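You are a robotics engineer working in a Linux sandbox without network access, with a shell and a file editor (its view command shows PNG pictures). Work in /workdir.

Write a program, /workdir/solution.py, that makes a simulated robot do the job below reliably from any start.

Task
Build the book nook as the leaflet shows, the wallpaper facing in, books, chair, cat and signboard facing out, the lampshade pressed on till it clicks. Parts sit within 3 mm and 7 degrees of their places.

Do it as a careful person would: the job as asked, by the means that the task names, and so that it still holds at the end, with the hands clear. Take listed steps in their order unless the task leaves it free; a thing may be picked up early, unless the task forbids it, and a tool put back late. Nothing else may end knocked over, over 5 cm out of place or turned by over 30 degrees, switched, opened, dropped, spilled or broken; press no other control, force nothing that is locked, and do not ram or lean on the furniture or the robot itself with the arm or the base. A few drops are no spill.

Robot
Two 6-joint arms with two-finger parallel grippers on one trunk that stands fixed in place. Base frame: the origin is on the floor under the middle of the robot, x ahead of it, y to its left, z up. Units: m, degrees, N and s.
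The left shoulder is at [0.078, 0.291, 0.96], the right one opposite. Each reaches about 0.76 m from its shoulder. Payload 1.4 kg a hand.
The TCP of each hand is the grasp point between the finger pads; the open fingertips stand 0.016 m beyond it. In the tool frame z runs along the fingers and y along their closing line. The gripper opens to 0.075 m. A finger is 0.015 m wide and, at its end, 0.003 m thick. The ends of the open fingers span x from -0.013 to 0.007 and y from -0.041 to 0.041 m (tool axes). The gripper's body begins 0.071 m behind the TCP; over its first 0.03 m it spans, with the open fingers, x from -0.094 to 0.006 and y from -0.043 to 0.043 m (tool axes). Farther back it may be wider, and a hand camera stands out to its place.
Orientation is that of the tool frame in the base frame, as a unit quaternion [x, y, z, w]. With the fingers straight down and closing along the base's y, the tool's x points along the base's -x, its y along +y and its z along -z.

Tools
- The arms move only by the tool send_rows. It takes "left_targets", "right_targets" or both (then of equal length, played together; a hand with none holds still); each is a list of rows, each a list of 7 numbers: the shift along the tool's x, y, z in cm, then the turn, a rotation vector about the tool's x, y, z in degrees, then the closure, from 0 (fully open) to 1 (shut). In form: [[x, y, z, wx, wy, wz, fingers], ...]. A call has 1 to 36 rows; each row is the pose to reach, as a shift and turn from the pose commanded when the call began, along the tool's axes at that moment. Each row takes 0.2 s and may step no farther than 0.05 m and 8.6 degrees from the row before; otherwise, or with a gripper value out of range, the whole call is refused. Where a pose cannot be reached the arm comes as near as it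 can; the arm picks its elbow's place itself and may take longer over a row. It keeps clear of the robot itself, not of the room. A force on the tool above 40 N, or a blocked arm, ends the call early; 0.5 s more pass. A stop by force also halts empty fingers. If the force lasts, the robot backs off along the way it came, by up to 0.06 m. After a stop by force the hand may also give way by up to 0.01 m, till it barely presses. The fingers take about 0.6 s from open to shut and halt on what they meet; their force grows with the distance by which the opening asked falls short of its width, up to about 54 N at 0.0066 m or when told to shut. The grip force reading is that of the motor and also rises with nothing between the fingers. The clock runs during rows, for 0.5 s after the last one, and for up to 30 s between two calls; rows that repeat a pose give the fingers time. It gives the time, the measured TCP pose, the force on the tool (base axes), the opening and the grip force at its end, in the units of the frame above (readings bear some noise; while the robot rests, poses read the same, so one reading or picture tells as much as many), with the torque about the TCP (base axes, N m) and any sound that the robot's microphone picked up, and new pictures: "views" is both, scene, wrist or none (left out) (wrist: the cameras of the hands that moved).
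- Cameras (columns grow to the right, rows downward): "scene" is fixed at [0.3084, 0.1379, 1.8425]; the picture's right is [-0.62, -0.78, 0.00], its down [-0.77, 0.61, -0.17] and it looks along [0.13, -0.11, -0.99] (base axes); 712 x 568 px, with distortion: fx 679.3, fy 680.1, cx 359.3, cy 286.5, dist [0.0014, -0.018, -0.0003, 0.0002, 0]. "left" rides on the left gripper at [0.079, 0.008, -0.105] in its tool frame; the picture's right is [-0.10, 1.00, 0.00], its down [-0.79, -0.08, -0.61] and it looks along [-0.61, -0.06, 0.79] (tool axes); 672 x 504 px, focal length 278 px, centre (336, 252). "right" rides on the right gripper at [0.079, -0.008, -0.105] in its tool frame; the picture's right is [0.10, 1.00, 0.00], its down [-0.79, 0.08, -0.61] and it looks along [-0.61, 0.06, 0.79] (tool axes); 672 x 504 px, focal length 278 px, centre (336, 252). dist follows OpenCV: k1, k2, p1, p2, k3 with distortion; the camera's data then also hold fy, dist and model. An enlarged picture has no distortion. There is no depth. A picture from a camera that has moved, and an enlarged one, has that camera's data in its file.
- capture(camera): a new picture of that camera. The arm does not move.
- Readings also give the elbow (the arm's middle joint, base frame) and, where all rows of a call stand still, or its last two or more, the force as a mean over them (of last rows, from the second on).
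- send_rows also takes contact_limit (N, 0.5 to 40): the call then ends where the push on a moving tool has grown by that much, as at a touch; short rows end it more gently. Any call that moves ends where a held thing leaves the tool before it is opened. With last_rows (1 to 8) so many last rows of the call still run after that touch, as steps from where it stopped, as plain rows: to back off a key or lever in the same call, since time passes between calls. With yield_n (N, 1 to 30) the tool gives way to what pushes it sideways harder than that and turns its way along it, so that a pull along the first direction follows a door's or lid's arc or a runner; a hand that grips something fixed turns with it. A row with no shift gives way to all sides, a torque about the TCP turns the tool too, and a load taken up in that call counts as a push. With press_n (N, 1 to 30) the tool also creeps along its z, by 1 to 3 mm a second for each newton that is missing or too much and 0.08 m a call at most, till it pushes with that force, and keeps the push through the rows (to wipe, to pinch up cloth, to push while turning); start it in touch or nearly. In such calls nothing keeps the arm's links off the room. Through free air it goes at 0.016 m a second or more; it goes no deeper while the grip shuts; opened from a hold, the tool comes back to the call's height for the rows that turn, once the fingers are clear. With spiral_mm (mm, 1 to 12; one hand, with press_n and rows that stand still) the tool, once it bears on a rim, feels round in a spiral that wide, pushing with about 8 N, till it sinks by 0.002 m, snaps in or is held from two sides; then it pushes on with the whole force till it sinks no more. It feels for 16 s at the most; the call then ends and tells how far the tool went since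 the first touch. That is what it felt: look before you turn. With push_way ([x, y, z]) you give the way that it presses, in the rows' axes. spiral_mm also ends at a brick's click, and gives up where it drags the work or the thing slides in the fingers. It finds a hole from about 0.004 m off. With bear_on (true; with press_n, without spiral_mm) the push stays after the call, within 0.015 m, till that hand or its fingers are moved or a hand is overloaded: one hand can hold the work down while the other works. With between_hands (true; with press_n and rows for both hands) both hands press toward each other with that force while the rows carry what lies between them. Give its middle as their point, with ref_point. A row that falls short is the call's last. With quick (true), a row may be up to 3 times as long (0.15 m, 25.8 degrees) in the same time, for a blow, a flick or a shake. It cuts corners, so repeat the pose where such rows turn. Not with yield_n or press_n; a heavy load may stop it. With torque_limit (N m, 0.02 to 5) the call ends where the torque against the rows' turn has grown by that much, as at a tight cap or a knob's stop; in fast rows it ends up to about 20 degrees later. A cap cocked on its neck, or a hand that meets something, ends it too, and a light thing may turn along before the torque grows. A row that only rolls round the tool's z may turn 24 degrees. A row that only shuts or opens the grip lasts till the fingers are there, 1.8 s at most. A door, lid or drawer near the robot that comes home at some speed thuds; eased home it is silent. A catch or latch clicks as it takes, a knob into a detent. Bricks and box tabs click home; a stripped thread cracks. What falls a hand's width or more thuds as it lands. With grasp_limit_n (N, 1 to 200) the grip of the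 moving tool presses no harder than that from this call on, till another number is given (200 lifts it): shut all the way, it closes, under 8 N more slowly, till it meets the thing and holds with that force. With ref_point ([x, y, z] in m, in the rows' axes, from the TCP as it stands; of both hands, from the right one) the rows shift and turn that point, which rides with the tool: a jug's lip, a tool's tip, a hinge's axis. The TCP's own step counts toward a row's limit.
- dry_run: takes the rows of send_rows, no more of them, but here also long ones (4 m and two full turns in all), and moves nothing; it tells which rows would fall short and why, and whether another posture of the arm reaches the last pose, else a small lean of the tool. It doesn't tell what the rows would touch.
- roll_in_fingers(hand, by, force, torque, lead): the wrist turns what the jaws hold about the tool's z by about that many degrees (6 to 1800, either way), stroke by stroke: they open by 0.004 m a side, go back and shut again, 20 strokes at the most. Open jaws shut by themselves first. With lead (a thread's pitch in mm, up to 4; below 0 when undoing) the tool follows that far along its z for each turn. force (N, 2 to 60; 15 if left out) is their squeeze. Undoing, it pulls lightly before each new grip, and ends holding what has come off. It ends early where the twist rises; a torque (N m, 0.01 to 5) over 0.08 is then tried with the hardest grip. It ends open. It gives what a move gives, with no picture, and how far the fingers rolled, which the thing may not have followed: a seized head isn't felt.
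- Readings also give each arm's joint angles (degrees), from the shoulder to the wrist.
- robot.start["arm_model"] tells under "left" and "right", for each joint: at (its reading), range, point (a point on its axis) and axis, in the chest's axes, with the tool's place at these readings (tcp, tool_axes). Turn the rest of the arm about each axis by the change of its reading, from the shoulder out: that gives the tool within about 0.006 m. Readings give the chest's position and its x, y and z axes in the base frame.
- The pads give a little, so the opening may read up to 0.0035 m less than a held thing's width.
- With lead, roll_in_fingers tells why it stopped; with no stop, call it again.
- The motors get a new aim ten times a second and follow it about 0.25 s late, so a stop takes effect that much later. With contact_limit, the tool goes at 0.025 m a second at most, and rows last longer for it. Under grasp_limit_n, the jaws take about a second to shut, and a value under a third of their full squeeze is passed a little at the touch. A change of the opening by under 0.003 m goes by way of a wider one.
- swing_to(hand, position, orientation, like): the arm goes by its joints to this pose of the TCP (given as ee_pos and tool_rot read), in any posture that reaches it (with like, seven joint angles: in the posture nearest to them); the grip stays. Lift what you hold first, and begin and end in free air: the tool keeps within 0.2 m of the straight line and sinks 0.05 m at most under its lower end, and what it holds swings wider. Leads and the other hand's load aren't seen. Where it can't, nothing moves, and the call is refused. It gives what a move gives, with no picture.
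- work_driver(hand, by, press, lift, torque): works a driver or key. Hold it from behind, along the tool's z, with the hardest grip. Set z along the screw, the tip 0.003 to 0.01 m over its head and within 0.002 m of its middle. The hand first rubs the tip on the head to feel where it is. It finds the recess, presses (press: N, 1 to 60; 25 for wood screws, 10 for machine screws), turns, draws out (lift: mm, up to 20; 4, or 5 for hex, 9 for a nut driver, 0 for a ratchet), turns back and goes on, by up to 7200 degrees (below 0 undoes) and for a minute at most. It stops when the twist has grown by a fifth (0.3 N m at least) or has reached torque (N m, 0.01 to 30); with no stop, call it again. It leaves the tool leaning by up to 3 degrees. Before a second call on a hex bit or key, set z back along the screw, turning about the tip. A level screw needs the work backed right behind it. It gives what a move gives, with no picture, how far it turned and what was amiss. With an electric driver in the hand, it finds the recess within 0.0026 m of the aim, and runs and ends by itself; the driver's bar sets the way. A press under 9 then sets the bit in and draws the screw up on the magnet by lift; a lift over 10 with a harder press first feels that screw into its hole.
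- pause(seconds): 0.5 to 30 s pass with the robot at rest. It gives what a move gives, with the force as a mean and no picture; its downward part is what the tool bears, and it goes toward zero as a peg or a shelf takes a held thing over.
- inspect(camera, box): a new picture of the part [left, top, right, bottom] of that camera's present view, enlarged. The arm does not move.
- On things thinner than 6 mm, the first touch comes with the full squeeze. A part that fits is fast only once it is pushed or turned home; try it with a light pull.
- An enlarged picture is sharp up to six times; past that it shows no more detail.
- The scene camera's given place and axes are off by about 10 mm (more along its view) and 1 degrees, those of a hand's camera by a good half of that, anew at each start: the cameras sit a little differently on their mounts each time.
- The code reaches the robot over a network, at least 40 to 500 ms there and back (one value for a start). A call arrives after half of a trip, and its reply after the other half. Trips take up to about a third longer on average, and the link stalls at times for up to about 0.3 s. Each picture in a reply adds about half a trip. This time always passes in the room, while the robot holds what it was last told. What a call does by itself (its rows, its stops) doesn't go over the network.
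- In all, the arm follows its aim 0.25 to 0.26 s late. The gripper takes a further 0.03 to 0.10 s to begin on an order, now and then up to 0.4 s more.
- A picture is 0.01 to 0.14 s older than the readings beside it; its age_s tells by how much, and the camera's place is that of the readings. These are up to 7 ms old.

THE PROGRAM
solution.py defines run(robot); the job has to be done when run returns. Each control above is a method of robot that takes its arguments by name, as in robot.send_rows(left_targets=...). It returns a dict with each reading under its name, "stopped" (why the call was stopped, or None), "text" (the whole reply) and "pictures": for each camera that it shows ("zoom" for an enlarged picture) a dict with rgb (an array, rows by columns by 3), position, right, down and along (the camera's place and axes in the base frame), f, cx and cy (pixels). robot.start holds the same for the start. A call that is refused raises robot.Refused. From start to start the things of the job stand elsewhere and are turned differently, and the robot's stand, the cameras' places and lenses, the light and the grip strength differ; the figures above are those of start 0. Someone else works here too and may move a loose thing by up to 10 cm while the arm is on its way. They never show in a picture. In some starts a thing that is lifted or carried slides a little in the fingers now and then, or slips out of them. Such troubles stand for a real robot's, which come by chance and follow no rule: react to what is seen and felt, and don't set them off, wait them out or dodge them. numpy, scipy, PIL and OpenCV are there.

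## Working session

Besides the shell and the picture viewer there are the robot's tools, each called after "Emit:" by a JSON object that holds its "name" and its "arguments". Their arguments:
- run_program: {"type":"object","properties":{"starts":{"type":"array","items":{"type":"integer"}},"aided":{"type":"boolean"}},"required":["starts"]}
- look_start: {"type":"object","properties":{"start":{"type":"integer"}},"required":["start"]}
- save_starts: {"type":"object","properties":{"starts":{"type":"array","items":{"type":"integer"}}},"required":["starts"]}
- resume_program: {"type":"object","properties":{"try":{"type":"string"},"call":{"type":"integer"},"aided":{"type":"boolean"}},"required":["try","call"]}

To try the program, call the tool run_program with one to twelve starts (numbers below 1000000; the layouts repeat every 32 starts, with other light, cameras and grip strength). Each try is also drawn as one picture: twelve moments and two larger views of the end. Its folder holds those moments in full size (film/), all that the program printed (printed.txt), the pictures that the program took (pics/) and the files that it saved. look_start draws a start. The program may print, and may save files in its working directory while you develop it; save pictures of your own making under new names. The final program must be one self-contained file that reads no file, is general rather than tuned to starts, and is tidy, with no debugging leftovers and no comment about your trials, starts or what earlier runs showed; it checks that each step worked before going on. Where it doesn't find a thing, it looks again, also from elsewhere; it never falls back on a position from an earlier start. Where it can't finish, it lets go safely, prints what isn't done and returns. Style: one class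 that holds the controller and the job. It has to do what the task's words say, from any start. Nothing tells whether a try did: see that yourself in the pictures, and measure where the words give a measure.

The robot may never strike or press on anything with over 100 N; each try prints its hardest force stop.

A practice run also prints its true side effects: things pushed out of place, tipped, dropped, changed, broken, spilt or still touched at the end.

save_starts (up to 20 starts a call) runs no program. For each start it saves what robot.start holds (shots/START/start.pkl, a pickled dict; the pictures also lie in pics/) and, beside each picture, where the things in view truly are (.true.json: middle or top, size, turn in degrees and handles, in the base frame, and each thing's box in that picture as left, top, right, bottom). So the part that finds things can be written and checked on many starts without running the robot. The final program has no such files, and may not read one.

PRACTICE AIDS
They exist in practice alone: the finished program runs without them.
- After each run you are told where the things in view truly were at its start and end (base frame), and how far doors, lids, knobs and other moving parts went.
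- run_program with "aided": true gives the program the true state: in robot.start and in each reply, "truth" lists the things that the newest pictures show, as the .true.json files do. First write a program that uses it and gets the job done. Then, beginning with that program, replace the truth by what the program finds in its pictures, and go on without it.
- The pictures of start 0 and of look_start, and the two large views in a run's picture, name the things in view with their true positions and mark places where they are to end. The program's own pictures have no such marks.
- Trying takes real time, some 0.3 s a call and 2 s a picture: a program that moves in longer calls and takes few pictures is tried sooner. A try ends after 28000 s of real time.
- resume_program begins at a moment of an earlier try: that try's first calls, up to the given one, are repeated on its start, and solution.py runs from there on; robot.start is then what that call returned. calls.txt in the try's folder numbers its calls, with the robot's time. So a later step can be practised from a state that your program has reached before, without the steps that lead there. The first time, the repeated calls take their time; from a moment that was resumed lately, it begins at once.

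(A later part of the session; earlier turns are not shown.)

```bash
cd /workdir && sed -n 330,640p src/job.py
```

```text
        self.explore([thing for thing in loose if not thing.known], view)

    def explore(self, missing, view):
        """Searches with the hands' cameras, first where the fixed camera does not see."""
        if not missing:
            return
        spots = np.stack(np.meshgrid(np.arange(0.25, 0.8, 0.04), np.arange(-0.6, 0.75, 0.04), TABLE_Z + 0.01), -1).reshape(-1, 3)
        room = Room(self.bodies())
        spots = spots[(inside(self.mat, spots) > -0.03) & room.in_sight(spots + UP, spots)]
        seen = view.inside(view.project(spots), 10) & (cast(view.eye, unit(spots - view.eye), self.bodies() + self.hands())[0] == np.inf)
        wanted = np.where(seen, 0.05, 1.0)
        options = [(arm, poses) for arm in self.arms
                   for poses in [self.viewpoints(arm, arm.base + (0.45, 0, 0), TABLE_Z + 0.12)[:150]]]
        shown = [self.shown(arm, poses, spots, room) & (np.linalg.norm(spots - poses[:, None, :3, 3], axis=2) < 0.38)
                 for arm, poses in options]
        for _ in range(8):
            side = int(np.argmax([(some @ wanted).max() for some in shown]))
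            (arm, poses), k = options[side], np.argmax(shown[side] @ wanted)
            wanted[shown[side][k]] *= 0.02
            self.travel(arm, poses[k], OPEN)
            view = self.picture(arm)
            missing = [thing for thing in missing if not self.find(thing, arm, view)]
            if not missing:
                return

    def get_to_know(self):
        """Finds all things, and the errors of the arms and cameras."""
        for arm in self.arms:
            self.swing(arm, tool_pose(arm.base + (0.22, arm.base[1] / 3, 0.06), arm.base[1], 0.1))
            self.follow(arm, paced(np.array([state_of(arm.pose, arm), arm.rest]), MARGINS[-1]), closure=0.0)
        for _ in range(3):
            self.survey()
            if self.floor.known:
                before = inv(self.scene.camera) @ self.floor.pose
                learnt = all([self.calibrate(arm) for arm in self.arms])
                self.park(*self.arms)
                view = self.picture(self.scene, self.outline(self.scene, self.floor))
                fit = self.fit(self.scene, view, self.floor, spread(3, 0, 0, 1))
                after = fit.motion @ self.floor.pose
                moved = view.project(apply(after, self.floor.shape.corners)) - view.project(
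                    apply(self.scene.camera @ before, self.floor.shape.corners))
                if learnt and fit.support > 0.6 and np.abs(moved).max() < 5:
                    self.mat = outline_of_mat(self.picture(self.scene))
                    return self.review()
            for eye in self.arms + [self.scene]:
                eye.forget()
        raise Trouble("the floor plate cannot be seen well enough")

    # ------------------------------------------------------------ planning

    def seat(self, part):
        """Where a part belongs: its place on the floor plate, shifted with the parts that carry it."""
        under = [self.things[name] for name in part.kind.on]
        shifts = [apply(one.relative @ inv(one.kind.seat), (*one.kind.seat[:2, 3], part.kind.seat[2, 3])) - one.kind.seat[:3, 3]
                  for one in under if one.seated]
        return self.floor.pose @ shift(*np.mean(shifts or [np.zeros(3)], 0)[:2]) @ part.kind.seat

    def nook(self, part, site):
        """The nook as it will stand at this site when a part's turn comes."""
        return [Body(self.floor.shape, site)] + [Body(one.shape, site @ (one.relative if one.seated else one.kind.seat))
                                                 for one in self.parts[:self.parts.index(part)]]

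    def outlook(self, part, site):
        """All that will stand about when a part's turn comes."""
        return self.nook(part, site) + self.bodies([self.floor] + self.parts[:self.parts.index(part) + 1])

    def hold_costs(self, part, at, others, taking=True, reach=True):
        """For each arm and each hold, how hard it is to take the part at this pose or to put it there."""
        kind, tools = part.kind, at @ part.kind.holds
        costs = np.tile(np.where(kind.square | taking, kind.costs / 2 + kind.skews * taking, np.inf), (2, 1))
        if reach:
            costs += [reach_costs(arm, tools, RISE) for arm in self.arms]
        some = np.isfinite(costs).any(0)
        gaps = np.minimum(kind.spans[some] + 2 * (SLACK if taking else SLACK - MM), OPEN)
        costs[:, some] += room_costs(self.arms[0], tools[some], gaps, Body(part.shape, at), others)[0]
        return costs

    def take_cost(self, part):
        return self.hold_costs(part, part.pose, self.bodies([part])).min()

    def transfer(self, part, at, others):
        """The cost, the arm and the hold of the best way to take a part from where it is to this pose."""
        kind = part.kind
        costs = self.hold_costs(part, part.pose, self.bodies([part]))
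        costs += kind.by_family(self.hold_costs(part, at, others, False))[:, kind.families]
        side, k = np.unravel_index(np.argmin(costs), costs.shape)
        return costs[side, k], self.arms[side], k

    def reach_table(self, kind, places, some):
        """For each arm, each of these places of a part and some of its holds, the cost of reaching it."""
        costs = np.full((2, len(places), len(kind.holds)), np.inf, np.float32)
        for first in range(0, len(places), 100):
            tools = places[first:first + 100, None] @ kind.holds[some]
            costs[:, first:first + 100, some] = [reach_costs(arm, tools, RISE) for arm in self.arms]
        return costs

    def lane(self, board, goal):
        """The floor plate or a rack at some places on its way to this pose."""
        return [Body(board.shape, blend(board.pose, goal, share)) for share in np.linspace(0, 1, 6)]

    def in_lane(self, site):
        """The things that are in the way if the floor plate is slid to this site."""
        outlines = [footprint(body) for body in self.lane(self.floor, site)]
        return [thing for thing in self.things.values() if thing is not self.floor and not thing.parent
                for outline in [footprint(thing.body)] if math.dist(outline.mean(0), site[:2, 3]) < 0.45
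                and any(distance_between(outline, one) < margin * MM for one, margin in zip(outlines[1:], (5, 7, 7, 7, 14)))]

    def berths(self, homeward, others=()):
        """Poses to which the wall rack can be slid: any near ones, or those that still count as its own place."""
        rack, steps = self.rack, range(-36, 37, 12)
        if homeward:
            berths = around(self.home, steps, steps, range(-21, 22, 7))
            berths = berths[np.linalg.norm(berths[:, :2, 3] - self.home[:2, 3], axis=1) < 39 * MM]
        else:
            berths = around(rack.pose, range(-120, 41, 20), range(-30, 260, 30), range(-75, 76, 15))
        room = Room(self.bodies(self.with_load(rack)) + list(others))
        least = min(4 * MM, room.clearance(rack.pose[None], rack.kind.cloud)[0])
        berths = berths[inside(self.mat, corners_at(berths, rack.shape)).min(1) > -10 * MM]
        ways = np.array([to_vector(inv(rack.pose) @ berth) for berth in berths])
        for share in np.linspace(1, 0, 8, endpoint=False):
            ways = ways[room.clearance(rack.pose @ from_vectors(share * ways), rack.kind.cloud) >= least]
        return rack.pose @ from_vectors(np.r_[np.zeros((1, 6)), ways])

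    def choose_site(self):
        """Where to build, so that each part can be taken to its seat and few things have to be moved."""
        here, kind = self.floor.pose, self.floor.kind
        sites = around(upright(0, 0, here[2, 3], yaw_of(here)), range(380, 530, 20), range(-80, 190, 25),
                       (0, -12, 12, -28, 28, -45, 45, -65, 65, -90, 90))
        sites = np.r_[[here], sites[inside(self.mat, corners_at(sites, kind.shape)).min(1) > 3 * MM]]
        slides = self.hold_costs(self.floor, here, self.bodies([self.floor]))[:, None] + self.reach_table(kind, sites, kind.coarse)
        totals = 3 + slides.min((0, 2)) + [np.linalg.norm(to_vector(inv(here) @ site) * (10, 10, 0, 0, 0, 2)) for site in sites]
        totals[0], berths = 0, [self.berths(homeward) for homeward in (False, True)]
        for count, part in enumerate(sorted(self.parts, key=lambda part: part.name not in RACKED)):
            kind = part.kind
            if count == len(RACKED):
                totals[1:] += [sum(DETOUR if thing in self.parts else np.inf for thing in self.in_lane(site))
                               if total < totals.min() + 30 else np.inf for site, total in zip(sites[1:], totals[1:])]
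                sites, totals = sites[np.isfinite(totals)], totals[np.isfinite(totals)]
            if part.parent is self.rack:
                takes = self.reach_table(kind, berths[part.name == "clock wall"] @ part.relative, kind.coarse).min(1)
            else:
                takes = self.hold_costs(part, part.pose, self.bodies([part, self.floor] + self.with_load(self.rack)))
            takes = np.minimum(kind.by_family(takes), np.inf if part.name in RACKED else DETOUR)
            puts = kind.by_family(self.reach_table(kind, sites @ kind.seat, kind.coarse)
                                  + self.hold_costs(part, here @ kind.seat, self.nook(part, here), False, False)[:, None])
            totals += np.minimum((takes[:, None] + puts).min((0, 2)), 10 * DETOUR)
        return sites[np.argmin(totals)]

    def choose_berth(self, first):
        """Where to slide the wall rack to, so that this wall can be had, and perhaps the next and the parts around."""
        rack, handle, walls = self.rack, self.things["clock wall"], self.with_load(self.rack)[1:]
        homeward = first is handle
        berths = self.berths(homeward, [] if self.ready else self.lane(self.floor, self.site))
        slides = (self.hold_costs(handle, handle.pose, self.bodies([handle]))[:, None]
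                  + self.reach_table(handle.kind, berths @ handle.relative, handle.kind.costs < np.inf))
        costs = 4 + np.minimum(slides.min((0, 2)), 20 * DETOUR)
        costs += [np.linalg.norm(to_vector(inv(self.home) @ berth) * (10, 10, 0, 0, 0, 1.5)) for berth in berths]
        costs[0] = np.inf if homeward and is_off(rack.pose, self.home, 44, 26) else 0
        for wall in [handle] if homeward else [wall for wall in walls if wall is not handle]:
            kind = wall.kind
            puts = kind.by_family(self.hold_costs(wall, self.site @ kind.seat, self.nook(wall, self.site), False))
            takes = kind.by_family(self.reach_table(kind, berths @ wall.relative, kind.coarse) + kind.costs / 2)
            costs += np.minimum((takes + puts[:, None]).min((0, 2)), 10 * DETOUR if wall is first else 2 * DETOUR)
        near = [part for part in self.parts[:self.parts.index(handle)] if not part.seated
                and math.dist(part.pose[:3, 3], rack.pose[:3, 3]) < 0.25]

        def total(k):
            there = [Body(one.shape, berths[k] @ inv(rack.pose) @ one.pose, one.name) for one in [rack] + walls]
            bodies = {body.name: body for body in self.bodies() + there}
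            return costs[k] + sum(min(self.hold_costs(part, bodies[part.name].pose, [
                body for body in bodies.values() if body.name != part.name]).min(), 8 * DETOUR) for part in near)

        order, tried = list(np.argsort(costs)), []
        while order and len(tried) < 7:
            tried.append(order[0])
            order = [k for k in order if math.dist(berths[k][:3, 3], berths[tried[-1]][:3, 3]) > 45 * MM]
        return berths[min(tried, key=total)]

    def choose_spot(self, part, site):
        """A free place on the table to which a part can be taken now, and from there to its seat later."""
        kind, yaws = part.kind, np.arange(0, 360 / part.kind.symmetry, 30) if part.kind.symmetry else [0]
        spots = np.array([upright(x, y, TABLE_Z, yaw * RAD) for x in np.arange(0.28, 0.64, 0.03)
                          for y in np.arange(-0.5, 0.72, 0.03) for yaw in yaws])
        base = kind.cloud * (1, 1, 0)
        spots = spots[inside(self.mat, corners_at(spots, kind.shape)).min(1) > 12 * MM]
        free = Room(self.bodies([part]) + self.lane(self.floor, site) + self.lane(self.rack, self.home)).clearance(spots, base)
        spots, free = spots[free > 17 * MM], free[free > 17 * MM]
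        now, later = self.bodies([part]), self.outlook(part, site)
        takes = kind.by_family(self.hold_costs(part, part.pose, now))
        puts = kind.by_family(self.hold_costs(part, site @ kind.seat, later, False))

        def total(first, second):
            return (takes[:, None] + first).min((0, 2)) + (puts[:, None] + second).min((0, 2))

        table = kind.by_family(self.reach_table(kind, spots, kind.coarse))
        extra = 2 * np.linalg.norm(spots[:, :3, 3] - part.pose[:3, 3], axis=1) + 40 * (MARGINS[-1] - free)
        for one, arm in itertools.product(self.parts, self.arms):
            far = one.pose[:2, 3] - arm.base[:2]
            if one is not part and not one.parent and 0.56 < np.linalg.norm(far) < 0.72:
                along, across = ((one.pose[:2, 3] - spots[:, :2, 3]) @ np.c_[far, far[::-1] * (1, -1)] / np.linalg.norm(far)).T
                extra += 3 * ((along > 0) & (along < 0.19) & (np.abs(across) < 0.06 + kind.shape.high[0]))
        rough, best = total(table, table) + extra, (np.inf, None)
        for k in np.argsort(rough)[:40]:
            if rough[k] + 1 < best[0]:
                first, second = (kind.by_family(self.hold_costs(part, spots[k], others, False))[:, None] for others in (now, later))
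                best = min(best, (total(first, second)[0] + extra[k], spots[k]), key=lambda entry: entry[0])
        return best

    # ------------------------------------------------------------ moving

    def hand_cloud(self, arm, gap):
        cloud = [finger_cloud(round(gap, 3)), palm_cloud(round(gap, 3))]
        if arm.load:
            cloud.append(apply(arm.load.relative, arm.load.kind.cloud))
        return np.concatenate(cloud)

    def push(self, arm, thing, stations, point=(0, 0, 0), step=0.003):
        """Takes a held thing through poses, pressing down on each with a force at a point of the thing."""
        self.press(arm, [(at @ inv(thing.relative), force) for at, force in stations], apply(thing.relative, point), step)

    def travel(self, arm, target, gap=None):
        """Takes the hand and its load to a pose in free air; the other arm makes room."""
        self.park(*[other for other in self.arms if other is not arm])
        self.move(arm, state_of(target, arm), gap)

    def move(self, arm, goal, gap=None):
        if arm.adrift:
            self.swing(arm, arm.forward(arm.angles + arm.lag))
        cloud = self.hand_cloud(arm, max(gap or 0, arm.gap))
        way = find_way(arm, Room(self.bodies([arm.load]), TABLE_Z), cloud, state_of(arm.pose, arm), goal)
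        if way is None:
            raise Trouble(f"there is no free way for the {arm.side} hand")
        self.follow(arm, way, None if gap is None else 1 - gap / OPEN)

    def park(self, *arms):
        for arm in arms:
            if math.dist(arm.pose[:3, 3], arm.rest[:3]) > 0.06:
                self.move(arm, arm.rest)

    # ------------------------------------------------------------ handling

    def sight(self, arm, thing):
        """Finds a thing anew from close by, before it is taken."""
        view = self.picture(arm, self.outline(arm, thing), 40)
        if thing.parent:
            self.see(arm, view, thing.parent, spread(10, 0, 0, 4))
        if not self.see(arm, view, thing, spread(5, 0, 0, 4 * bool(thing.kind.symmetry))):
            raise Trouble(f"the {thing.name} is not where it was", thing)

    def look(self, arm, part):
        """Finds the part in the hand, the floor plate and what the part is to stand on, all in one view."""
        view = self.picture(arm, self.outline(arm, part), 90)
        if not self.see(arm, view, self.floor, spread(4, 0, 0, 2), spread(20, 0, 0, 6)):
            raise Trouble("the floor plate is not where it was", self.floor)
        for name in part.kind.on:
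            self.see(arm, view, self.things[name])
        part.loosen(spread(0.1, 0.1, 0.2, 0.1 * bool(part.kind.symmetry)))
        self.see(arm, view, part, spread(2.5, 2.5, 6, 3 * bool(part.kind.symmetry)))

    def rise(self, tool, thing):
        """How far the hand must go up from a pose in which it holds a thing for the fingers to clear it."""
        return max(apply(thing.pose, thing.shape.corners)[:, 2].max() - apply(tool, FINGER_END)[:, 2].min(), 0) + 13 * MM

    def take(self, arm, thing, k):
        """Grips a thing with one of its holds."""
        kind, grip, hold = thing.kind, thing.kind.grips[k], thing.kind.holds[k]
        planned, narrow = thing.pose @ hold, min(kind.spans[k] + 2 * SLACK, OPEN)
        free = room_costs(arm, planned[None], np.array([narrow]), thing.body, self.bodies([thing]))[1][0]
        self.travel(arm, shift(z=self.rise(planned, thing)) @ planned, min(narrow + np.clip(free - 4 * MM, 0, 8 * MM), OPEN))
        self.sight(arm, thing)
        if math.dist(planned[:3, 3], (thing.pose @ hold)[:3, 3]) > 8 * MM:
            raise Trouble(f"the {thing.name} has moved")
        self.go(arm, thing.pose @ hold)
        self.see(arm, self.picture(arm, self.outline(arm, thing), 40), thing)
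        if math.dist(arm.pose[:3, 3], (thing.pose @ hold)[:3, 3]) > 2 * MM:
            self.go(arm, thing.pose @ hold)
        if thing is self.floor:
            self.press(arm, [(thing.pose @ hold, 2)], TIP, 0.003)
        self.set_gap(arm, 0)
        if not max(grip.width - 5 * MM, 1.5 * MM) < arm.gap < grip.width + 4 * MM:
            self.set_gap(arm, narrow)
            self.go(arm, shift(z=self.rise(arm.pose, thing)) @ arm.pose)
            raise Trouble(f"the fingers missed the {thing.name}")
        arm.load, arm.held_gap, arm.snapped, thing.seated = thing, arm.gap, False, False
        thing.hand_over(arm)
        closing = turn(2, grip.heading * RAD)[:3, 1]
        closing, point = thing.relative[:3, :3] @ closing, apply(thing.relative, grip.point)
        square = from_vector(np.r_[0, 0, 0, math.asin(np.linalg.norm(np.cross(closing, (0, 1, 0)))) * unit(np.cross(closing, (0, 1, 0)))])
        thing.local = shift(point[0], 0, point[2]) @ square @ shift(*-point) @ thing.local
        thing.loosen(np.array([0.4 + abs(grip.skew) / 12, 0.8, 0.4, 15, 20, 15]) * MM, thing.relative[:3, :3].T)

    def lift(self, arm, part):
        self.go(arm, shift(z=24 * MM) @ arm.pose)
        self.see(arm, self.picture(arm, self.outline(arm, part), 20), part, spread(2.5, 2.5, 6, 3 * bool(part.kind.symmetry)))

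    def best_turn(self, arm, part, at):
        """Of the turns of the held part that look the same, the one that is easiest to put at this pose."""
        tools = at @ part.kind.turns @ inv(part.relative)
        gaps = np.full(len(tools), round(arm.gap + 2 * SLACK - MM, 3))
        room = room_costs(arm, tools, gaps, Body(part.shape, at), self.bodies([part]))[0]
        return part.kind.turns[np.argmin(np.minimum(room, 20) + reach_costs(arm, tools, RISE))]

    def let_go(self, arm, parent):
        """Opens the hand without a jolt and takes it up and clear."""
        thing, arm.load = arm.load, None
        thing.hand_over(parent)
        self.set_gap(arm, arm.gap + 2 * SLACK)
        self.go(arm, shift(z=self.rise(arm.pose, thing)) @ arm.pose)

    def set_down(self, arm, spot):
        """Stands the held part on the table."""
```

```bash
cd /workdir && sed -n 640,900p src/job.py; cat exp/dbg.py
```

```text
        """Stands the held part on the table."""
        part = arm.load
        tool = spot @ self.best_turn(arm, part, spot) @ inv(part.relative)
        self.travel(arm, shift(z=20 * MM) @ tool)
        self.push(arm, part, [(tool @ part.relative, 0), (tool @ part.relative, 1.5)], step=0.005)
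        self.relax(arm)
        self.let_go(arm, None)
        part.settle()
        self.sight(arm, part)

    def hindrance(self, part):
        """A loose part that had better be moved before this one is taken, if there is one."""
        near = [one for one in self.parts if one is not part and not one.parent
                and math.dist(one.pose[:3, 3], part.pose[:3, 3]) < 0.25]
        fixed = self.bodies([part] + near)
        costs = self.hold_costs(part, part.pose, fixed)
        some = np.isfinite(costs)
        extras = np.array([self.hold_costs(part, part.pose, fixed + [one.body])[some] - costs[some] for one in near])
        if extras.size:
            extras = extras[:, np.argmin(costs[some] + np.minimum(extras, 4).sum(0))]
            options = [(self.take_cost(one), k) for k, one in enumerate(near) if extras[k] > 4]
            return near[min(options)[1]] if options else None

    def bring_out(self, part, waiting=()):
        """Takes a part to a handy spot; or first one of the parts that hinder that."""
        other = self.take_cost(part) > DETOUR and self.hindrance(part)
        if other and other not in waiting:
            return self.bring_out(other, [*waiting, part])
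        self.stow(part, self.choose_spot(part, self.site)[1])

    def stow(self, part, spot):
        if spot is None:
            raise Trouble(f"the {part.name} is out of reach")
        _, arm, k = self.transfer(part, spot, self.bodies([part]))
        self.take(arm, part, k)
        self.lift(arm, part)
        self.set_down(arm, spot)

    def slide(self, board, handle, goal):
        """Slides the floor plate or a rack over the table, holding it by a handle that stands on it."""
        there = goal @ inv(board.pose) @ handle.pose
        costs = self.hold_costs(handle, handle.pose, self.bodies([handle]))
        costs += [reach_costs(arm, there @ handle.kind.holds, RISE) for arm in self.arms]
        side, k = np.unravel_index(np.argmin(costs), costs.shape)
        if costs[side, k] == np.inf:
            raise Trouble(f"the {board.name} is out of reach")
        arm, place, aim = self.arms[side], handle.relative, goal
        self.take(arm, handle, k)
        if handle is not board:
            board.put(arm, handle.relative @ inv(place), spread(2, 1, 1, 1))
        for _ in range(3):
            self.push(arm, board, [(board.pose, 1), (aim, 1)], step=0.006)
            self.relax(arm)
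            board.loosen(spread(3, 1, 1.5, 2))
            if not self.see(arm, self.picture(arm, self.outline(arm, board)), board, spread(20, 0, 0, 8)):
                break
            if not is_off(board.pose, goal, 5, 3):
                break
            aim = aim @ from_vector(np.clip(to_vector(inv(board.pose) @ goal), -spread(20, 0, 0, 8), spread(20, 0, 0, 8)))
        board.hand_over(None)
        self.let_go(arm, None if handle is board else board)
        board.settle()
        if handle is not board:
            handle.put(board, place, spread(0.4, 0.2, 1, 0.3))
        self.sight(arm, board)

    # ------------------------------------------------------------ mounting

    def line_up(self, arm, part, place, within):
        """Brings the held part to a pose just above its seat, coming down anew until it is close enough."""
        for attempt in range(3):
            if attempt:
                self.go(arm, shift(z=12 * MM) @ place() @ inv(part.relative))
            self.go(arm, place() @ inv(part.relative), 0.007)
            self.look(arm, part)
            if math.dist(part.pose[:2, 3], place()[:2, 3]) < within:
                return

    def height(self, part):
        return apply(inv(self.seat(part)), part.pose[:3, 3])[2]

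    def onto_pegs(self, arm, part, seat):
        """Lowers a part over its pegs."""
        self.line_up(arm, part, lambda: seat() @ shift(z=PEG * MM + 3 * MM), 1.3 * MM)
        self.push(arm, part, [(seat(), 0), (seat(), 3)])

    def into_slots(self, arm, part, seat):
        """Sets a plate down aslant just short of its slots, draws it across till it drops in, and rights it."""
        side = 1 if part.name.endswith("wall") else -1

        def at(across, height, slant, swing=0.0):
            return (seat() @ shift(0, side * across * MM, (height - TAB) * MM) @ turn(2, swing * RAD)
                    @ turn(0, -side * slant * RAD) @ shift(z=TAB * MM))

        self.line_up(arm, part, lambda: at(-1.6, TAB + 3, 6), 1.3 * MM)
        self.push(arm, part, [(at(-1.6, 7, 6), 0.5), (at(3, 6, 6), 1), (at(5, 5, 6, 2), 1), (at(6, 5, 6, -2), 1),
                              (at(4, 3, 3, 2), 1.5), (at(2, 1, 0, -1), 2), (at(0, 0, -0.5), 4), (at(0, 0, 0), 4)],
                  (0, 0, -TAB * MM), 1.2 * MM)

    def onto_tabs(self, arm, part, seat):
        """Draws the low end of a slanting beam over one wall's tab, and then the other end over the other's."""
        def at(along, height, slant):
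            return seat() @ shift((along - 75) * MM, 0, height * MM) @ turn(1, -slant * RAD) @ shift(75 * MM)

        self.line_up(arm, part, lambda: at(-2, 11, 3), 1.3 * MM)
        self.push(arm, part, [(at(-2, 6, 3), 0.5), (at(6, 3, 3), 1), (at(3, 2, 0), 1.5), (at(-8, 2, -1), 1.5),
                              (at(3, 0, 0), 3), (at(0, 0, 0), 4)], step=1.2 * MM)

    def click(self, arm, part):
        """Presses the lampshade harder and harder till it clicks."""
        seat = part.pose
        for force in (8, 12, 16, 20):
            if not arm.snapped:
                self.push(arm, part, [(seat, force)])
        self.relax(arm)

    def mount(self, arm, part):
        """Sets the held part into its seat and lets go of it."""
        turned = self.best_turn(arm, part, self.seat(part))
        over = shift(0, 13 * MM * part.name.endswith("wall"), part.kind.depth + 15 * MM)
        way = self.into_slots if part.name in RACKED else self.onto_tabs if part.name.endswith("beam") else self.onto_pegs
        if not (part.name == "lampshade" and arm.snapped):
            self.travel(arm, self.seat(part) @ over @ turned @ inv(part.relative))
            self.look(arm, part)
            for offset in (0, 0, 1.5, -1.5, 0, 3, -3):
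                aside = shift(*offset * MM * unit(arm.pose[:3, 0] * (1, 1, 0)))
                way(arm, part, lambda: aside @ self.seat(part) @ turned)
                self.relax(arm)
                self.floor.loosen(spread(0.4, 0, 0, 0.2))
                self.look(arm, part)
                if part.name == "lampshade" and self.height(part) < 3.7 * MM:
                    self.click(arm, part)
                if arm.snapped if part.name == "lampshade" else self.height(part) < 0.45 * part.kind.depth:
                    break
                self.go(arm, shift(z=12 * MM) @ arm.pose)
            else:
                raise Trouble(f"the {part.name} does not go into its seat")
        self.let_go(arm, self.floor)
        self.approve(arm, part)

    def approve(self, arm, part):
        """Checks that a part has stayed in its seat."""
        free = bool(part.kind.symmetry)
        turned = min(part.kind.turns, key=lambda T: abs(yaw_of(inv(part.pose) @ self.seat(part) @ T)))
        part.put(self.floor, inv(self.floor.pose) @ self.seat(part) @ turned, spread(0.5, 0.15, 0.5, 0.8 * free + 0.05))
        view = self.picture(arm, self.outline(arm, part), 90)
        self.see(arm, view, self.floor, spread(4, 0, 0, 2))
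        if not self.see(arm, view, part, spread(3, 3, 5, 5 * free), enough=0.5):
            raise Trouble(f"the {part.name} is not seen in its seat", part)
        miss = to_vector(inv(self.floor.pose @ part.kind.seat @ turned) @ part.pose)
        part.seated = np.linalg.norm(miss[:3]) < 2.5 * MM and np.linalg.norm(miss[3:5 + free]) < 5 * RAD

    # ------------------------------------------------------------ the order of work

    def prepare(self):
        """One step toward having the floor plate in easy reach and all parts where they can be had later."""
        if self.site is None:
            self.home = self.rack.pose
            self.site = self.choose_site()
            self.berth = self.choose_berth(self.things["window wall"])
        if is_off(self.rack.pose, self.berth, 10, 6):
            return self.slide(self.rack, self.things["clock wall"], self.berth)
        if is_off(self.floor.pose, self.site, 12, 6):
            options = [(*self.choose_spot(thing, self.site), thing) for thing in self.in_lane(self.site) if thing in self.parts]
            if not options:
                return self.slide(self.floor, self.floor, self.site)
            cost, spot, part = min(options, key=lambda option: option[0])
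            if cost == np.inf:
                raise Trouble("there is no room for the floor plate")
            return self.stow(part, spot)
        for part in self.parts:
            if not part.parent and self.hold_costs(part, part.pose, self.outlook(part, self.floor.pose)).min() > DETOUR:
                if self.take_cost(part) < DETOUR or self.hindrance(part):
                    return self.bring_out(part)
        self.ready = True

    def step(self):
        """Does the next thing that has to be done."""
        part = next(part for part in self.parts if not part.seated)
        if isinstance(part.parent, Arm):
            return self.mount(part.parent, part)
        if self.unsure:
            return self.examine(self.things[min(self.unsure)])
        if not self.ready:
            return self.prepare()
        self.site = self.floor.pose
        cost, arm, k = self.transfer(part, self.seat(part), self.bodies([part]))
        astray = part.name == "clock wall" and is_off(self.rack.pose, self.home, 44, 26)
        if part.parent is self.rack and (astray or cost > 2 * DETOUR):
            berth = self.choose_berth(part)
            if astray or is_off(self.rack.pose, berth, 10, 6):
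                return self.slide(self.rack, self.things["clock wall"], berth)
        if cost > DETOUR + 2 and not part.parent:
            if self.take_cost(part) > DETOUR and self.hindrance(part):
                return self.bring_out(part)
            detour, spot = self.choose_spot(part, self.site)
            if detour + 3 < cost:
                return self.stow(part, spot)
        if cost == np.inf:
            raise Trouble(f"the {part.name} is out of reach")
        self.take(arm, part, k)
        self.lift(arm, part)
        self.mount(arm, part)

    def recover(self, lost):
        """Backs off after a trouble and finds out how things stand."""
        if lost:
            lost.parent, lost.local = None, None
        for arm in self.arms:
            if math.dist(arm.pose[:3, 3], arm.rest[:3]) > 0.06:
                self.go(arm, shift(z=20 * MM) @ arm.pose)
        self.review()

    def build(self):
        self.get_to_know()
        troubles, lost = 0, []
        while not all(part.seated for part in self.parts):
            try:
                if lost:
                    self.recover(lost.pop())
                self.step()
            except (Trouble, self.robot.Refused) as trouble:
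                troubles, lost = troubles + 1, [getattr(trouble, "lost", None)]
                if troubles > MOST_TROUBLES:
                    raise
        self.park(*self.arms)


def run(robot):
    BookNook(robot).build()

import time, pickle, sys; SENDS=open('sends.pkl','wb')
LOG=open('log.txt','w'); FITS=open('fits.pkl','wb')
SC=np.array([1e3,1e3,1e3,1/RAD,1/RAD,1/RAD]); J=[None]
def log(*a):
    LOG.write(' '.join(np.array2string(x,precision=1 if np.abs(x).max()>.5 else 2,suppress_small=True,max_line_width=200) if isinstance(x,np.ndarray) else f'{x:.3g}' if isinstance(x,float) else str(x) for x in a)+'\n'); LOG.flush()
NPIC=[0]; NCALL=[0]
CLOCK=[0]; LAST=[None]
def clock(job=None): return round(CLOCK[0])
class Counted:
    def __init__(s,r): s.r=r; s.start=r.start; s.Refused=r.Refused
    def __getattr__(s,n):
        def f(**k):
            NCALL[0]+=1; r=getattr(s.r,n)(**k); s.last=r
            if 'clock' in r and n!='inspect': CLOCK[0]=r['clock']; LAST[0]=r
            extra=[l for l in r.get('text','').split('\n') if not l.startswith(('left_','right_','left joints','right joints','chest','clock','stops so far','picture','zoom','Picture'))and l.strip()]
            if n!='inspect' and (extra or r.get('stopped')): log('      call',NCALL[0],r.get('stopped'),str(extra)[:300])
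            return r
        return f
def patch(name):
    def deco(f):
        old=getattr(BookNook,name); setattr(BookNook,name,lambda *a,**k:f(old,*a,**k))
    return deco
@patch('__init__')
def _(old,self,robot): J[0]=self; old(self,Counted(robot))
@patch('picture')
def _(old,self,eye,*a,**k):
    v=old(self,eye,*a,**k); NPIC[0]+=1; v.n=NPIC[0]; v.call=NCALL[0]; v.drawn={}; return v
def draw(view,name,f):
    if f.count>12:
        view.drawn[name]=visible_edges(view,[Body(b.shape,f.motion@b.pose) for b in f.bodies],f.others,900)[1]
    im=(255*(view.rgb[:,:,::-1]/255)**0.75).astype(np.uint8)
    for i,px in enumerate(view.drawn.values()):
        for u in np.round(px).astype(int): im[u[1],u[0]]=[(255,255,0),(255,0,255),(0,255,255),(0,255,0)][i%4]
    cv2.imwrite(f'p{view.n:03d}.jpg',im,[1,88])
@patch('fit')
def _(old,self,eye,view,thing,*a,**k):
    t=time.process_time(); f=old(self,eye,view,thing,*a,**k)
    log(f'      fit p{view.n} {eye.side[0]} {thing.name} {f.support:.2f} n{f.count} d',f.vector*SC,'sd',np.sqrt(np.diag(f.covariance))*SC,f'{time.process_time()-t:.1f}s')
    if thing.name not in view.drawn: draw(view,thing.name,f)
    return f
@patch('accept')
def _(old,self,eye,view,thing,f):
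    draw(view,thing.name,f); old(self,eye,view,thing,f)
    pickle.dump(dict(n=view.n,call=view.call,name=thing.name,eye=getattr(eye,'side','scene'),cam=eye.camera,pose=thing.pose,held=isinstance(thing.parent,Arm),support=f.support,balance=view.balance,
       hand=(eye.pose,eye.gap) if isinstance(eye,Arm) else None,others=[(b.name,b.pose) for b in f.others if b.name]),FITS); FITS.flush()
def told(name,show):
    @patch(name)
    def _(old,self,*a,**k):
        log(f'{"  "*DEPTH[0]}> {name}',*show(*a),f't{clock()} c{NCALL[0]} cpu{time.process_time():.0f}'); DEPTH[0]+=1
        try: return old(self,*a,**k)
        finally: DEPTH[0]-=1
DEPTH=[0]
def xyz(T): return np.r_[T[:3,3]*1e3,yaw_of(T)/RAD]
for n_,s_ in dict(survey=lambda:(),review=lambda:(),calibrate=lambda a:(a.side,),examine=lambda p:(p.name,),explore=lambda m,v:([t.name for t in m],),
    take=lambda a,t,k:(a.side,t.name,'lean',LEANS[k%len(LEANS)],'head',t.kind.grips[k].heading,'skew',t.kind.grips[k].skew,xyz(t.pose)),
    mount=lambda a,p:(p.name,'gap',a.gap*1e3,'in hand',to_vector(inv(turn(1,math.pi))@p.relative)*SC),set_down=lambda a,s:(xyz(s),),slide=lambda b,h,g:(b.name,xyz(b.pose),xyz(g)),let_go=lambda a,p:()).items(): told(n_,s_)
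@patch('recognise')
def _(old,self,eye,view,thing,at):
    r=old(self,eye,view,thing,at); log('    recognise',thing.name,float(r[0]),xyz(r[1])); return r
def miss(job,part):
    M=inv(job.seat(part))@part.pose; M=M@min(part.kind.turns,key=lambda T:abs(yaw_of(M@T))); return to_vector(M)*SC
@patch('look')
def _(old,self,arm,part):
    before=miss(self,part); old(self,arm,part); log('    look',f'p{NPIC[0]}',part.name,'before',before,'after',miss(self,part))
_books=books_in_front
def books_in_front(view,shelf):
    side = np.sign(apply(inv(shelf), view.eye)[1])
    points = np.stack(np.meshgrid(np.linspace(-22, 22, 60), side * 9.95, np.linspace(10, 22, 7)), -1)[0] * MM
    level = logs(view.sample(view.project(apply(shelf, points))))
    log('    books p%d'%view.n,float(np.median(np.abs(level[3:] - level[:-3]).mean((0, 2)))),side); return _books(view,shelf)
def save(job,name):
    S=dict(b=(job.belief.blocks,job.belief.mean,job.belief.covariance),n=NPIC[0],calls=NCALL[0],
      things={n:(getattr(t.parent,'name',getattr(t.parent,'side',None)),t.local,t.seated) for n,t in job.things.items()},
      arms=[dict({k:v for k,v in vars(a).items() if k not in('robot','belief','reply','lens','load')},load=a.load.name if a.load else None) for a in job.arms],
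      scene=(job.scene.lens.given,job.scene.balance),extra={k:v for k,v in vars(job).items() if k not in('robot','belief','arms','scene','things','floor','parts','rack')},
      layout=dict(mat=job.mat,poses={t.name:t.pose for t in job.things.values() if t.known}))
    pickle.dump(S,open(name,'wb'))
def load(job,name):
    S=pickle.load(open(name,'rb')); job.belief.blocks,job.belief.mean,job.belief.covariance=S['b']; NPIC[0]=S['n']; NCALL[0]=S['calls']; par=dict(job.things,**{a.side:a for a in job.arms})
    for n,(p,l,s) in S['things'].items(): t=job.things[n]; t.parent=par.get(p); t.local=l; t.seated=s
    for a,d in zip(job.arms,S['arms']): vars(a).update(d); a.load=job.things.get(a.load)
    job.scene.lens.given,job.scene.balance=S['scene']; vars(job).update(S['extra'])
@patch('step')
def _(old,self):
    save(self,f's{NCALL[0]:04d}.pkl'); return old(self)
def calib(job):
    for arm in job.arms:
        b=job.belief[arm.side+' joints']; log(arm.side,'offsets',b[:6]/RAD,'sag',b[6:9]*100,'backlash',b[9:12]/RAD,'eye',job.belief[arm.side+' eye']*SC,'lag',arm.lag/RAD,'fric',arm.friction/RAD)
@patch('send')
def _(old,job,self,aims,*a,**k):
    q0,a0,lag,fr=self.angles,self.solve(self.aim)[0],self.lag,self.friction
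    try: old(job,self,aims,*a,**k)
    finally:
        pickle.dump(dict(side=self.side,call=NCALL[0],q0=q0,a0=a0,aims=self.solve(np.array(aims))[0],q=self.angles,lag=lag,fr=fr,load=getattr(self.load,'name',None),by=sys._getframe(3).f_code.co_name,F=LAST[0][self.side+'_force'],coarse=self.own_angles(LAST[0][self.side+'_joint angles']),gap=self.gap),SENDS); SENDS.flush()
_tr=Trouble.__init__
def _t(self,text,lost=None): log('!! TROUBLE',text,f't{clock()} c{NCALL[0]} p{NPIC[0]}'); _tr(self,text,lost)
Trouble.__init__=_t
@patch('get_to_know')
def _(old,self):
    old(self); log('get_to_know ok'); calib(self); save(self,'end.pkl')
@patch('approve')
def _(old,self,arm,part):
    try: old(self,arm,part)
    finally:
        if part.known: log('    APPROVE',f'p{NPIC[0]}',part.name,part.seated,miss(self,part))
_run=run
def run(robot):
    import traceback
    try: _run(robot)
    except Exception: log('Traceback',traceback.format_exc()[-700:]); print(traceback.format_exc()[-80:])
    job=J[0]; save(job,'last.pkl'); log('END',f't{clock()} c{NCALL[0]} p{NPIC[0]} cpu{time.process_time():.0f}',[p.name for p in job.parts if not p.seated]); print('seated',sum(p.seated for p in job.parts))
```

Emit:
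{"name": "save_starts", "arguments": {"starts": [32,33,34,35,36,37,38,39,40,41,42,43]}}

```text
shots/32: start.pkl, pics/000_scene.true.json, pics/000_right.true.json, pics/000_left.true.json
shots/33: start.pkl, pics/000_scene.true.json, pics/000_right.true.json, pics/000_left.true.json
shots/34: start.pkl, pics/000_scene.true.json, pics/000_right.true.json, pics/000_left.true.json
shots/35: start.pkl, pics/000_scene.true.json, pics/000_right.true.json, pics/000_left.true.json
shots/36: start.pkl, pics/000_scene.true.json, pics/000_right.true.json, pics/000_left.true.json
shots/37: start.pkl, pics/000_scene.true.json, pics/000_right.true.json, pics/000_left.true.json
shots/38: start.pkl, pics/000_scene.true.json, pics/000_right.true.json, pics/000_left.true.json
shots/39: start.pkl, pics/000_scene.true.json, pics/000_right.true.json, pics/000_left.true.json
shots/40: start.pkl, pics/000_scene.true.json, pics/000_right.true.json, pics/000_left.true.json
shots/41: start.pkl, pics/000_scene.true.json, pics/000_right.true.json, pics/000_left.true.json
shots/42: start.pkl, pics/000_scene.true.json, pics/000_right.true.json, pics/000_left.true.json
shots/43: start.pkl, pics/000_scene.true.json, pics/000_right.true.json, pics/000_left.true.json
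```

```bash
cd /workdir && ls runs | tail -30; ls runs/018_start33 | head -80; tail -40 runs/018_start33/log.txt; sed -n 410,420p runs/018_start33/calls.txt; cat tmp/ed.py tmp/sum.py tmp/l.sh tmp/p.py
```

```text
012_start38
012_start39
012_start40
012_start41
012_start42
012_start43
013_start36
013_start37
014_start32
014_start36
015_start36
016_start32
016_start33
016_start38
016_start43
017_start32
017_start33
017_start38
017_start43
018_start32
018_start33
018_start36
018_start38
018_start41
018_start43
019_start38
020_start38
021_start38
022_start38
022_start43
calls.txt
end.pkl
film
film.png
fits.pkl
last.pkl
log.txt
p002.jpg
p003.jpg
p004.jpg
p005.jpg
p006.jpg
p007.jpg
p008.jpg
p009.jpg
p010.jpg
p011.jpg
p012.jpg
p013.jpg
p014.jpg
p015.jpg
p016.jpg
p017.jpg
p018.jpg
p019.jpg
p020.jpg
p021.jpg
p023.jpg
p024.jpg
p025.jpg
p026.jpg
p027.jpg
p029.jpg
p030.jpg
p031.jpg
p032.jpg
p033.jpg
p036.jpg
p037.jpg
p038.jpg
p039.jpg
p040.jpg
p041.jpg
p042.jpg
p043.jpg
p044.jpg
p045.jpg
p046.jpg
p047.jpg
p048.jpg
p049.jpg
p051.jpg
p052.jpg
p053.jpg
p054.jpg
p055.jpg
p056.jpg
p057.jpg
p058.jpg
p059.jpg
p060.jpg
p061.jpg
p062.jpg
p063.jpg
p064.jpg
p065.jpg
p066.jpg
p067.jpg
p068.jpg
p069.jpg
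p070.jpg
p071.jpg
p072.jpg
p073.jpg
p074.jpg
p075.jpg
p076.jpg
p077.jpg
p078.jpg
p079.jpg
      fit p164 l floor 0.80 n499 d [ 2.6 -1.4 -0.2  0.  -0.3 -0.2] sd [1.3 1.3 1.3 0.2 0.2 0.2] 0.3s
      fit p164 l cat 0.61 n52 d [ 0.8  0.1 -0.6  0.2 -0.4 -0.2] sd [0.8 1.  0.8 0.9 1.2 0.9] 0.1s
      fit p164 l cat 0.72 n41 d [-0.5  0.1 -0.6  0.2  2.  -0.7] sd [2.6 2.7 2.6 6.1 6.1 3.1] 0.1s
    look p164 cat before [ 0.7  0.5 24.6 -0.1 -0.2 -0.2] after [-2.   0.9 25.   0.1  2.  -0.6] F [0.4 1.  1.6]
      fit p165 l floor 0.80 n514 d [ 2.2 -0.1  0.9  0.1 -0.3 -0.2] sd [1.2 1.2 1.3 0.2 0.2 0.2] 0.4s
      fit p165 l cat 0.58 n49 d [ 0.32 -0.21 -0.08 -0.13 -0.15 -0.48] sd [0.8 0.3 0.6 0.5 0.8 1.3] 0.1s
      fit p165 l cat 0.57 n51 d [ 1.8 -0.2 -0.4 -0.2 -1.4 -0.2] sd [2.6 2.5 2.6 6.  6.1 3.3] 0.2s
    look p165 cat before [ 2.5  1.5 14.1  6.  -0.2  0.1] after [ 0.9 -0.1 13.7  5.9  0.1  0.2] F [ 3.1 -2.4 -0.6]
      fit p166 l floor 0.79 n443 d [ 1.6 -0.6 -0.1 -0.1 -0.3 -0.2] sd [1.4 1.5 1.5 0.2 0.2 0.3] 0.3s
      fit p166 l floor 0.77 n433 d [ 1.6 -0.6 -0.1 -0.1 -0.3 -0.2] sd [4.2 4.3 1.5 0.2 0.2 2. ] 0.3s
      fit p166 l floor 0.78 n440 d [ 1.6 -0.6 -0.1 -0.1 -0.3 -0.2] sd [20.  20.1  1.5  0.2  0.2  6. ] 0.5s
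      fit p166 l cat 0.56 n36 d [ 0.03 -0.01  0.01  0.07 -0.02  0.1 ] sd [0.8 0.3 0.6 0.5 0.9 1.3] 0.1s
      fit p166 l cat 0.56 n33 d [ 0.6  0.1 -0.1  0.2 -0.6  0.9] sd [2.6 2.5 2.6 6.  6.1 3.3] 0.1s
    look p166 cat before [ 0.9 -0.3 -0.8 -0.1 -0.2 -0. ] after [-1.3 -0.  -0.3 -0.1 -0.   0.3] F [-1.5  0.9  1.6]
  > let_go t827 c414 cpu211
      fit p167 l floor 0.77 n546 d [ 1.3 -0.2  0.6  0.2 -0.2 -0.1] sd [1.1 1.1 1.3 0.2 0.2 0.2] 0.2s
      fit p167 l floor 0.78 n534 d [ 1.3 -0.2  0.6  0.2 -0.2 -0.1] sd [4.1 4.1 1.3 0.2 0.2 2. ] 0.4s
      fit p167 l cat 0.88 n64 d [-0.7 -0.  -0.3 -0.2 -0.6  0.9] sd [0.6 0.5 0.3 0.5 0.5 0.9] 0.1s
    APPROVE p167 cat True [-0.6 -0.  -0.1 -0.2 -0.5  0.9]
> take left window wall lean 30 head 0 skew 0 [611.8 290.6 755.  -33.1] t832 c417 cpu212
      fit p168 l wall rack 0.51 n72 d [-2.5  1.1 -0.7 -0.1  0.1  0.9] sd [2.1 1.8 1.4 0.2 0.2 0.3] 0.1s
      fit p168 l wall rack 0.96 n63 d [ -3.3 -18.5  -0.2  -0.    0.    0.1] sd [10.2 10.2  1.4  0.2  0.2  4. ] 0.1s
      fit p168 l window wall 0.06 n215 d [-0.8 -0.6  0.6  0.3 -0.2 -0.2] sd [1.7 0.4 1.4 0.5 0.5 0.3] 0.1s
      fit p168 l window wall 0.32 n180 d [-5.9 15.1 -0.1  0.4  0.2  3.5] sd [5.3 5.  1.4 0.5 0.5 4. ] 0.4s
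!! TROUBLE the window wall is not where it was t838 c419 p168
> review t840 c420 cpu213
  > explore [] t848 c422 cpu215
Traceback ~~^^^^^^^^^^^^^^^^^^^^^^^^^^^^^^^^^^^^^^^^^^^^
  File "solution.py", line 1532, in transfer
    costs = self.hold_costs(part, part.pose, self.bodies([part]))
                                  ^^^^^^^^^
  File "solution.py", line 738, in pose
    return self.parent.pose @ self.relative if self.parent else self.relative
                                                                ^^^^^^^^^^^^^
  File "solution.py", line 734, in relative
    return self.local @ from_vector(self.belief[self.name])
           ~~~~~~~~~~~^~~~~~~~~~~~~~~~~~~~~~~~~~~~~~~~~~~~~
ValueError: matmul: Input operand 0 does not have enough dimensions (has 0, gufunc core with signature (n?,k),(k,m?)->(n?,m?) requires 1)

END t848 c422 p169 cpu215 ['window wall', 'picture wall', 'clock wall', 'back beam', 'front beam', 'signboard']
410 818.6 s send_rows
411 818.7 s inspect
412 826.2 s send_rows
413 827.2 s send_rows
414 827.4 s inspect
415 829.9 s send_rows
416 831.9 s send_rows
417 832.0 s inspect
418 837.6 s send_rows
419 837.7 s inspect
420 840.3 s send_rows
def sub(path,a,b,cnt=1):
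    path='/workdir/'+path; s=open(path).read(); assert s.count(a)>=1,(path,a); open(path,'w').write(s.replace(a,b) if cnt==0 else s.replace(a,b,cnt))
def between(path,a,b,new):
    path='/workdir/'+path; s=open(path).read(); i=s.index(a); j=s.index(b,i) if b else len(s); open(path,'w').write(s[:i]+new+s[j:])
J,A,R,K,Y,V,B='src/job.py','src/arm.py','src/room.py','src/kit.py','src/eyes.py','src/vision.py','src/belief.py'
# compact summary of runs: python3 tmp/sum.py 018 [starts]
import sys,glob,re
for d in sorted(glob.glob(f'/workdir/runs/{sys.argv[1]}_start*')):
    n=d.split('start')[1]
    if sys.argv[2:] and n not in sys.argv[2:]: continue
    out=[]; L=open(d+'/log.txt').read().split('\n'); looks=0
    for i,l in enumerate(L):
        s=l.strip()
        if s.startswith('> mount'): looks=0
        if s.startswith('look'): looks+=1
        m=re.search(r' c(\d+)',s); c=m.group(1) if m else ''
        if s.startswith('APPROVE'):
            nm=re.match(r'APPROVE p\d+ (.*?) (True|False)',s); out.append(f'{nm.group(1)[:7]}:{looks}'+('' if nm.group(2)=='True' else ' NOT'+s[nm.end():]))
        elif s.startswith('!!'): out.append('!'+re.sub(r' t\d+','',s[11:]).replace('the ','').replace('; commanded pose is now measured one',''))
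        elif s.startswith('> slide'): out.append('slide '+s.split()[2]+'@'+c)
        elif s.startswith('> take'): last=s.split()[3]
        elif s.startswith('> set_down'): out.append('stow '+last)
        elif s.startswith('call') and 'heard' in s and 'snap' not in s: out.append('HEARD'+s[4:60])
        elif s.startswith('Traceback'):
            e=[x.strip() for x in L[i:] if x.strip()]; k=next((j for j,x in enumerate(e) if x.startswith('END')),len(e))
            if 'Trouble' not in e[k-1]: out.append('EXC '+' / '.join([x.split(', ')[-1] for x in e[:k] if x.startswith('File')][-3:])+' '+e[k-1][:70])
        elif s.startswith('END'): out.append(s[:30])
    print(n,' | '.join(out))
#!/bin/bash
# log lines around pictures: tmp/l.sh RUN START P1 P2
awk -v a=$3 -v b=$4 '{if(match($0,/(fit|look) p[0-9]+/)){split(substr($0,RSTART,RLENGTH),x," p");p=x[2]+0} if(p>=a&&p<=b)print}' /workdir/runs/$1_start$2/log.txt | sed 's/^ *//; s/  */ /g; s/\[ /[/g' | cut -c1-${5:-150}
# montage of overlay pictures: python3 tmp/p.py RUN 33/168 36/48 ...
import sys,cv2,numpy as np
run=sys.argv[1]; ims=[]
for a in sys.argv[2:]:
    s,n=a.split('/'); im=cv2.resize(cv2.imread(f'/workdir/runs/{run}_start{s}/p{int(n):03d}.jpg'),(560,420),interpolation=cv2.INTER_AREA); cv2.putText(im,a,(4,16),0,.55,(0,255,255),2); ims.append(im)
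c=3 if len(ims)>4 or len(ims)==3 else 2
while len(ims)%c: ims.append(0*ims[0])
cv2.imwrite('/workdir/tmp/a.png',np.vstack([np.hstack(ims[i:i+c]) for i in range(0,len(ims),c)]))
```

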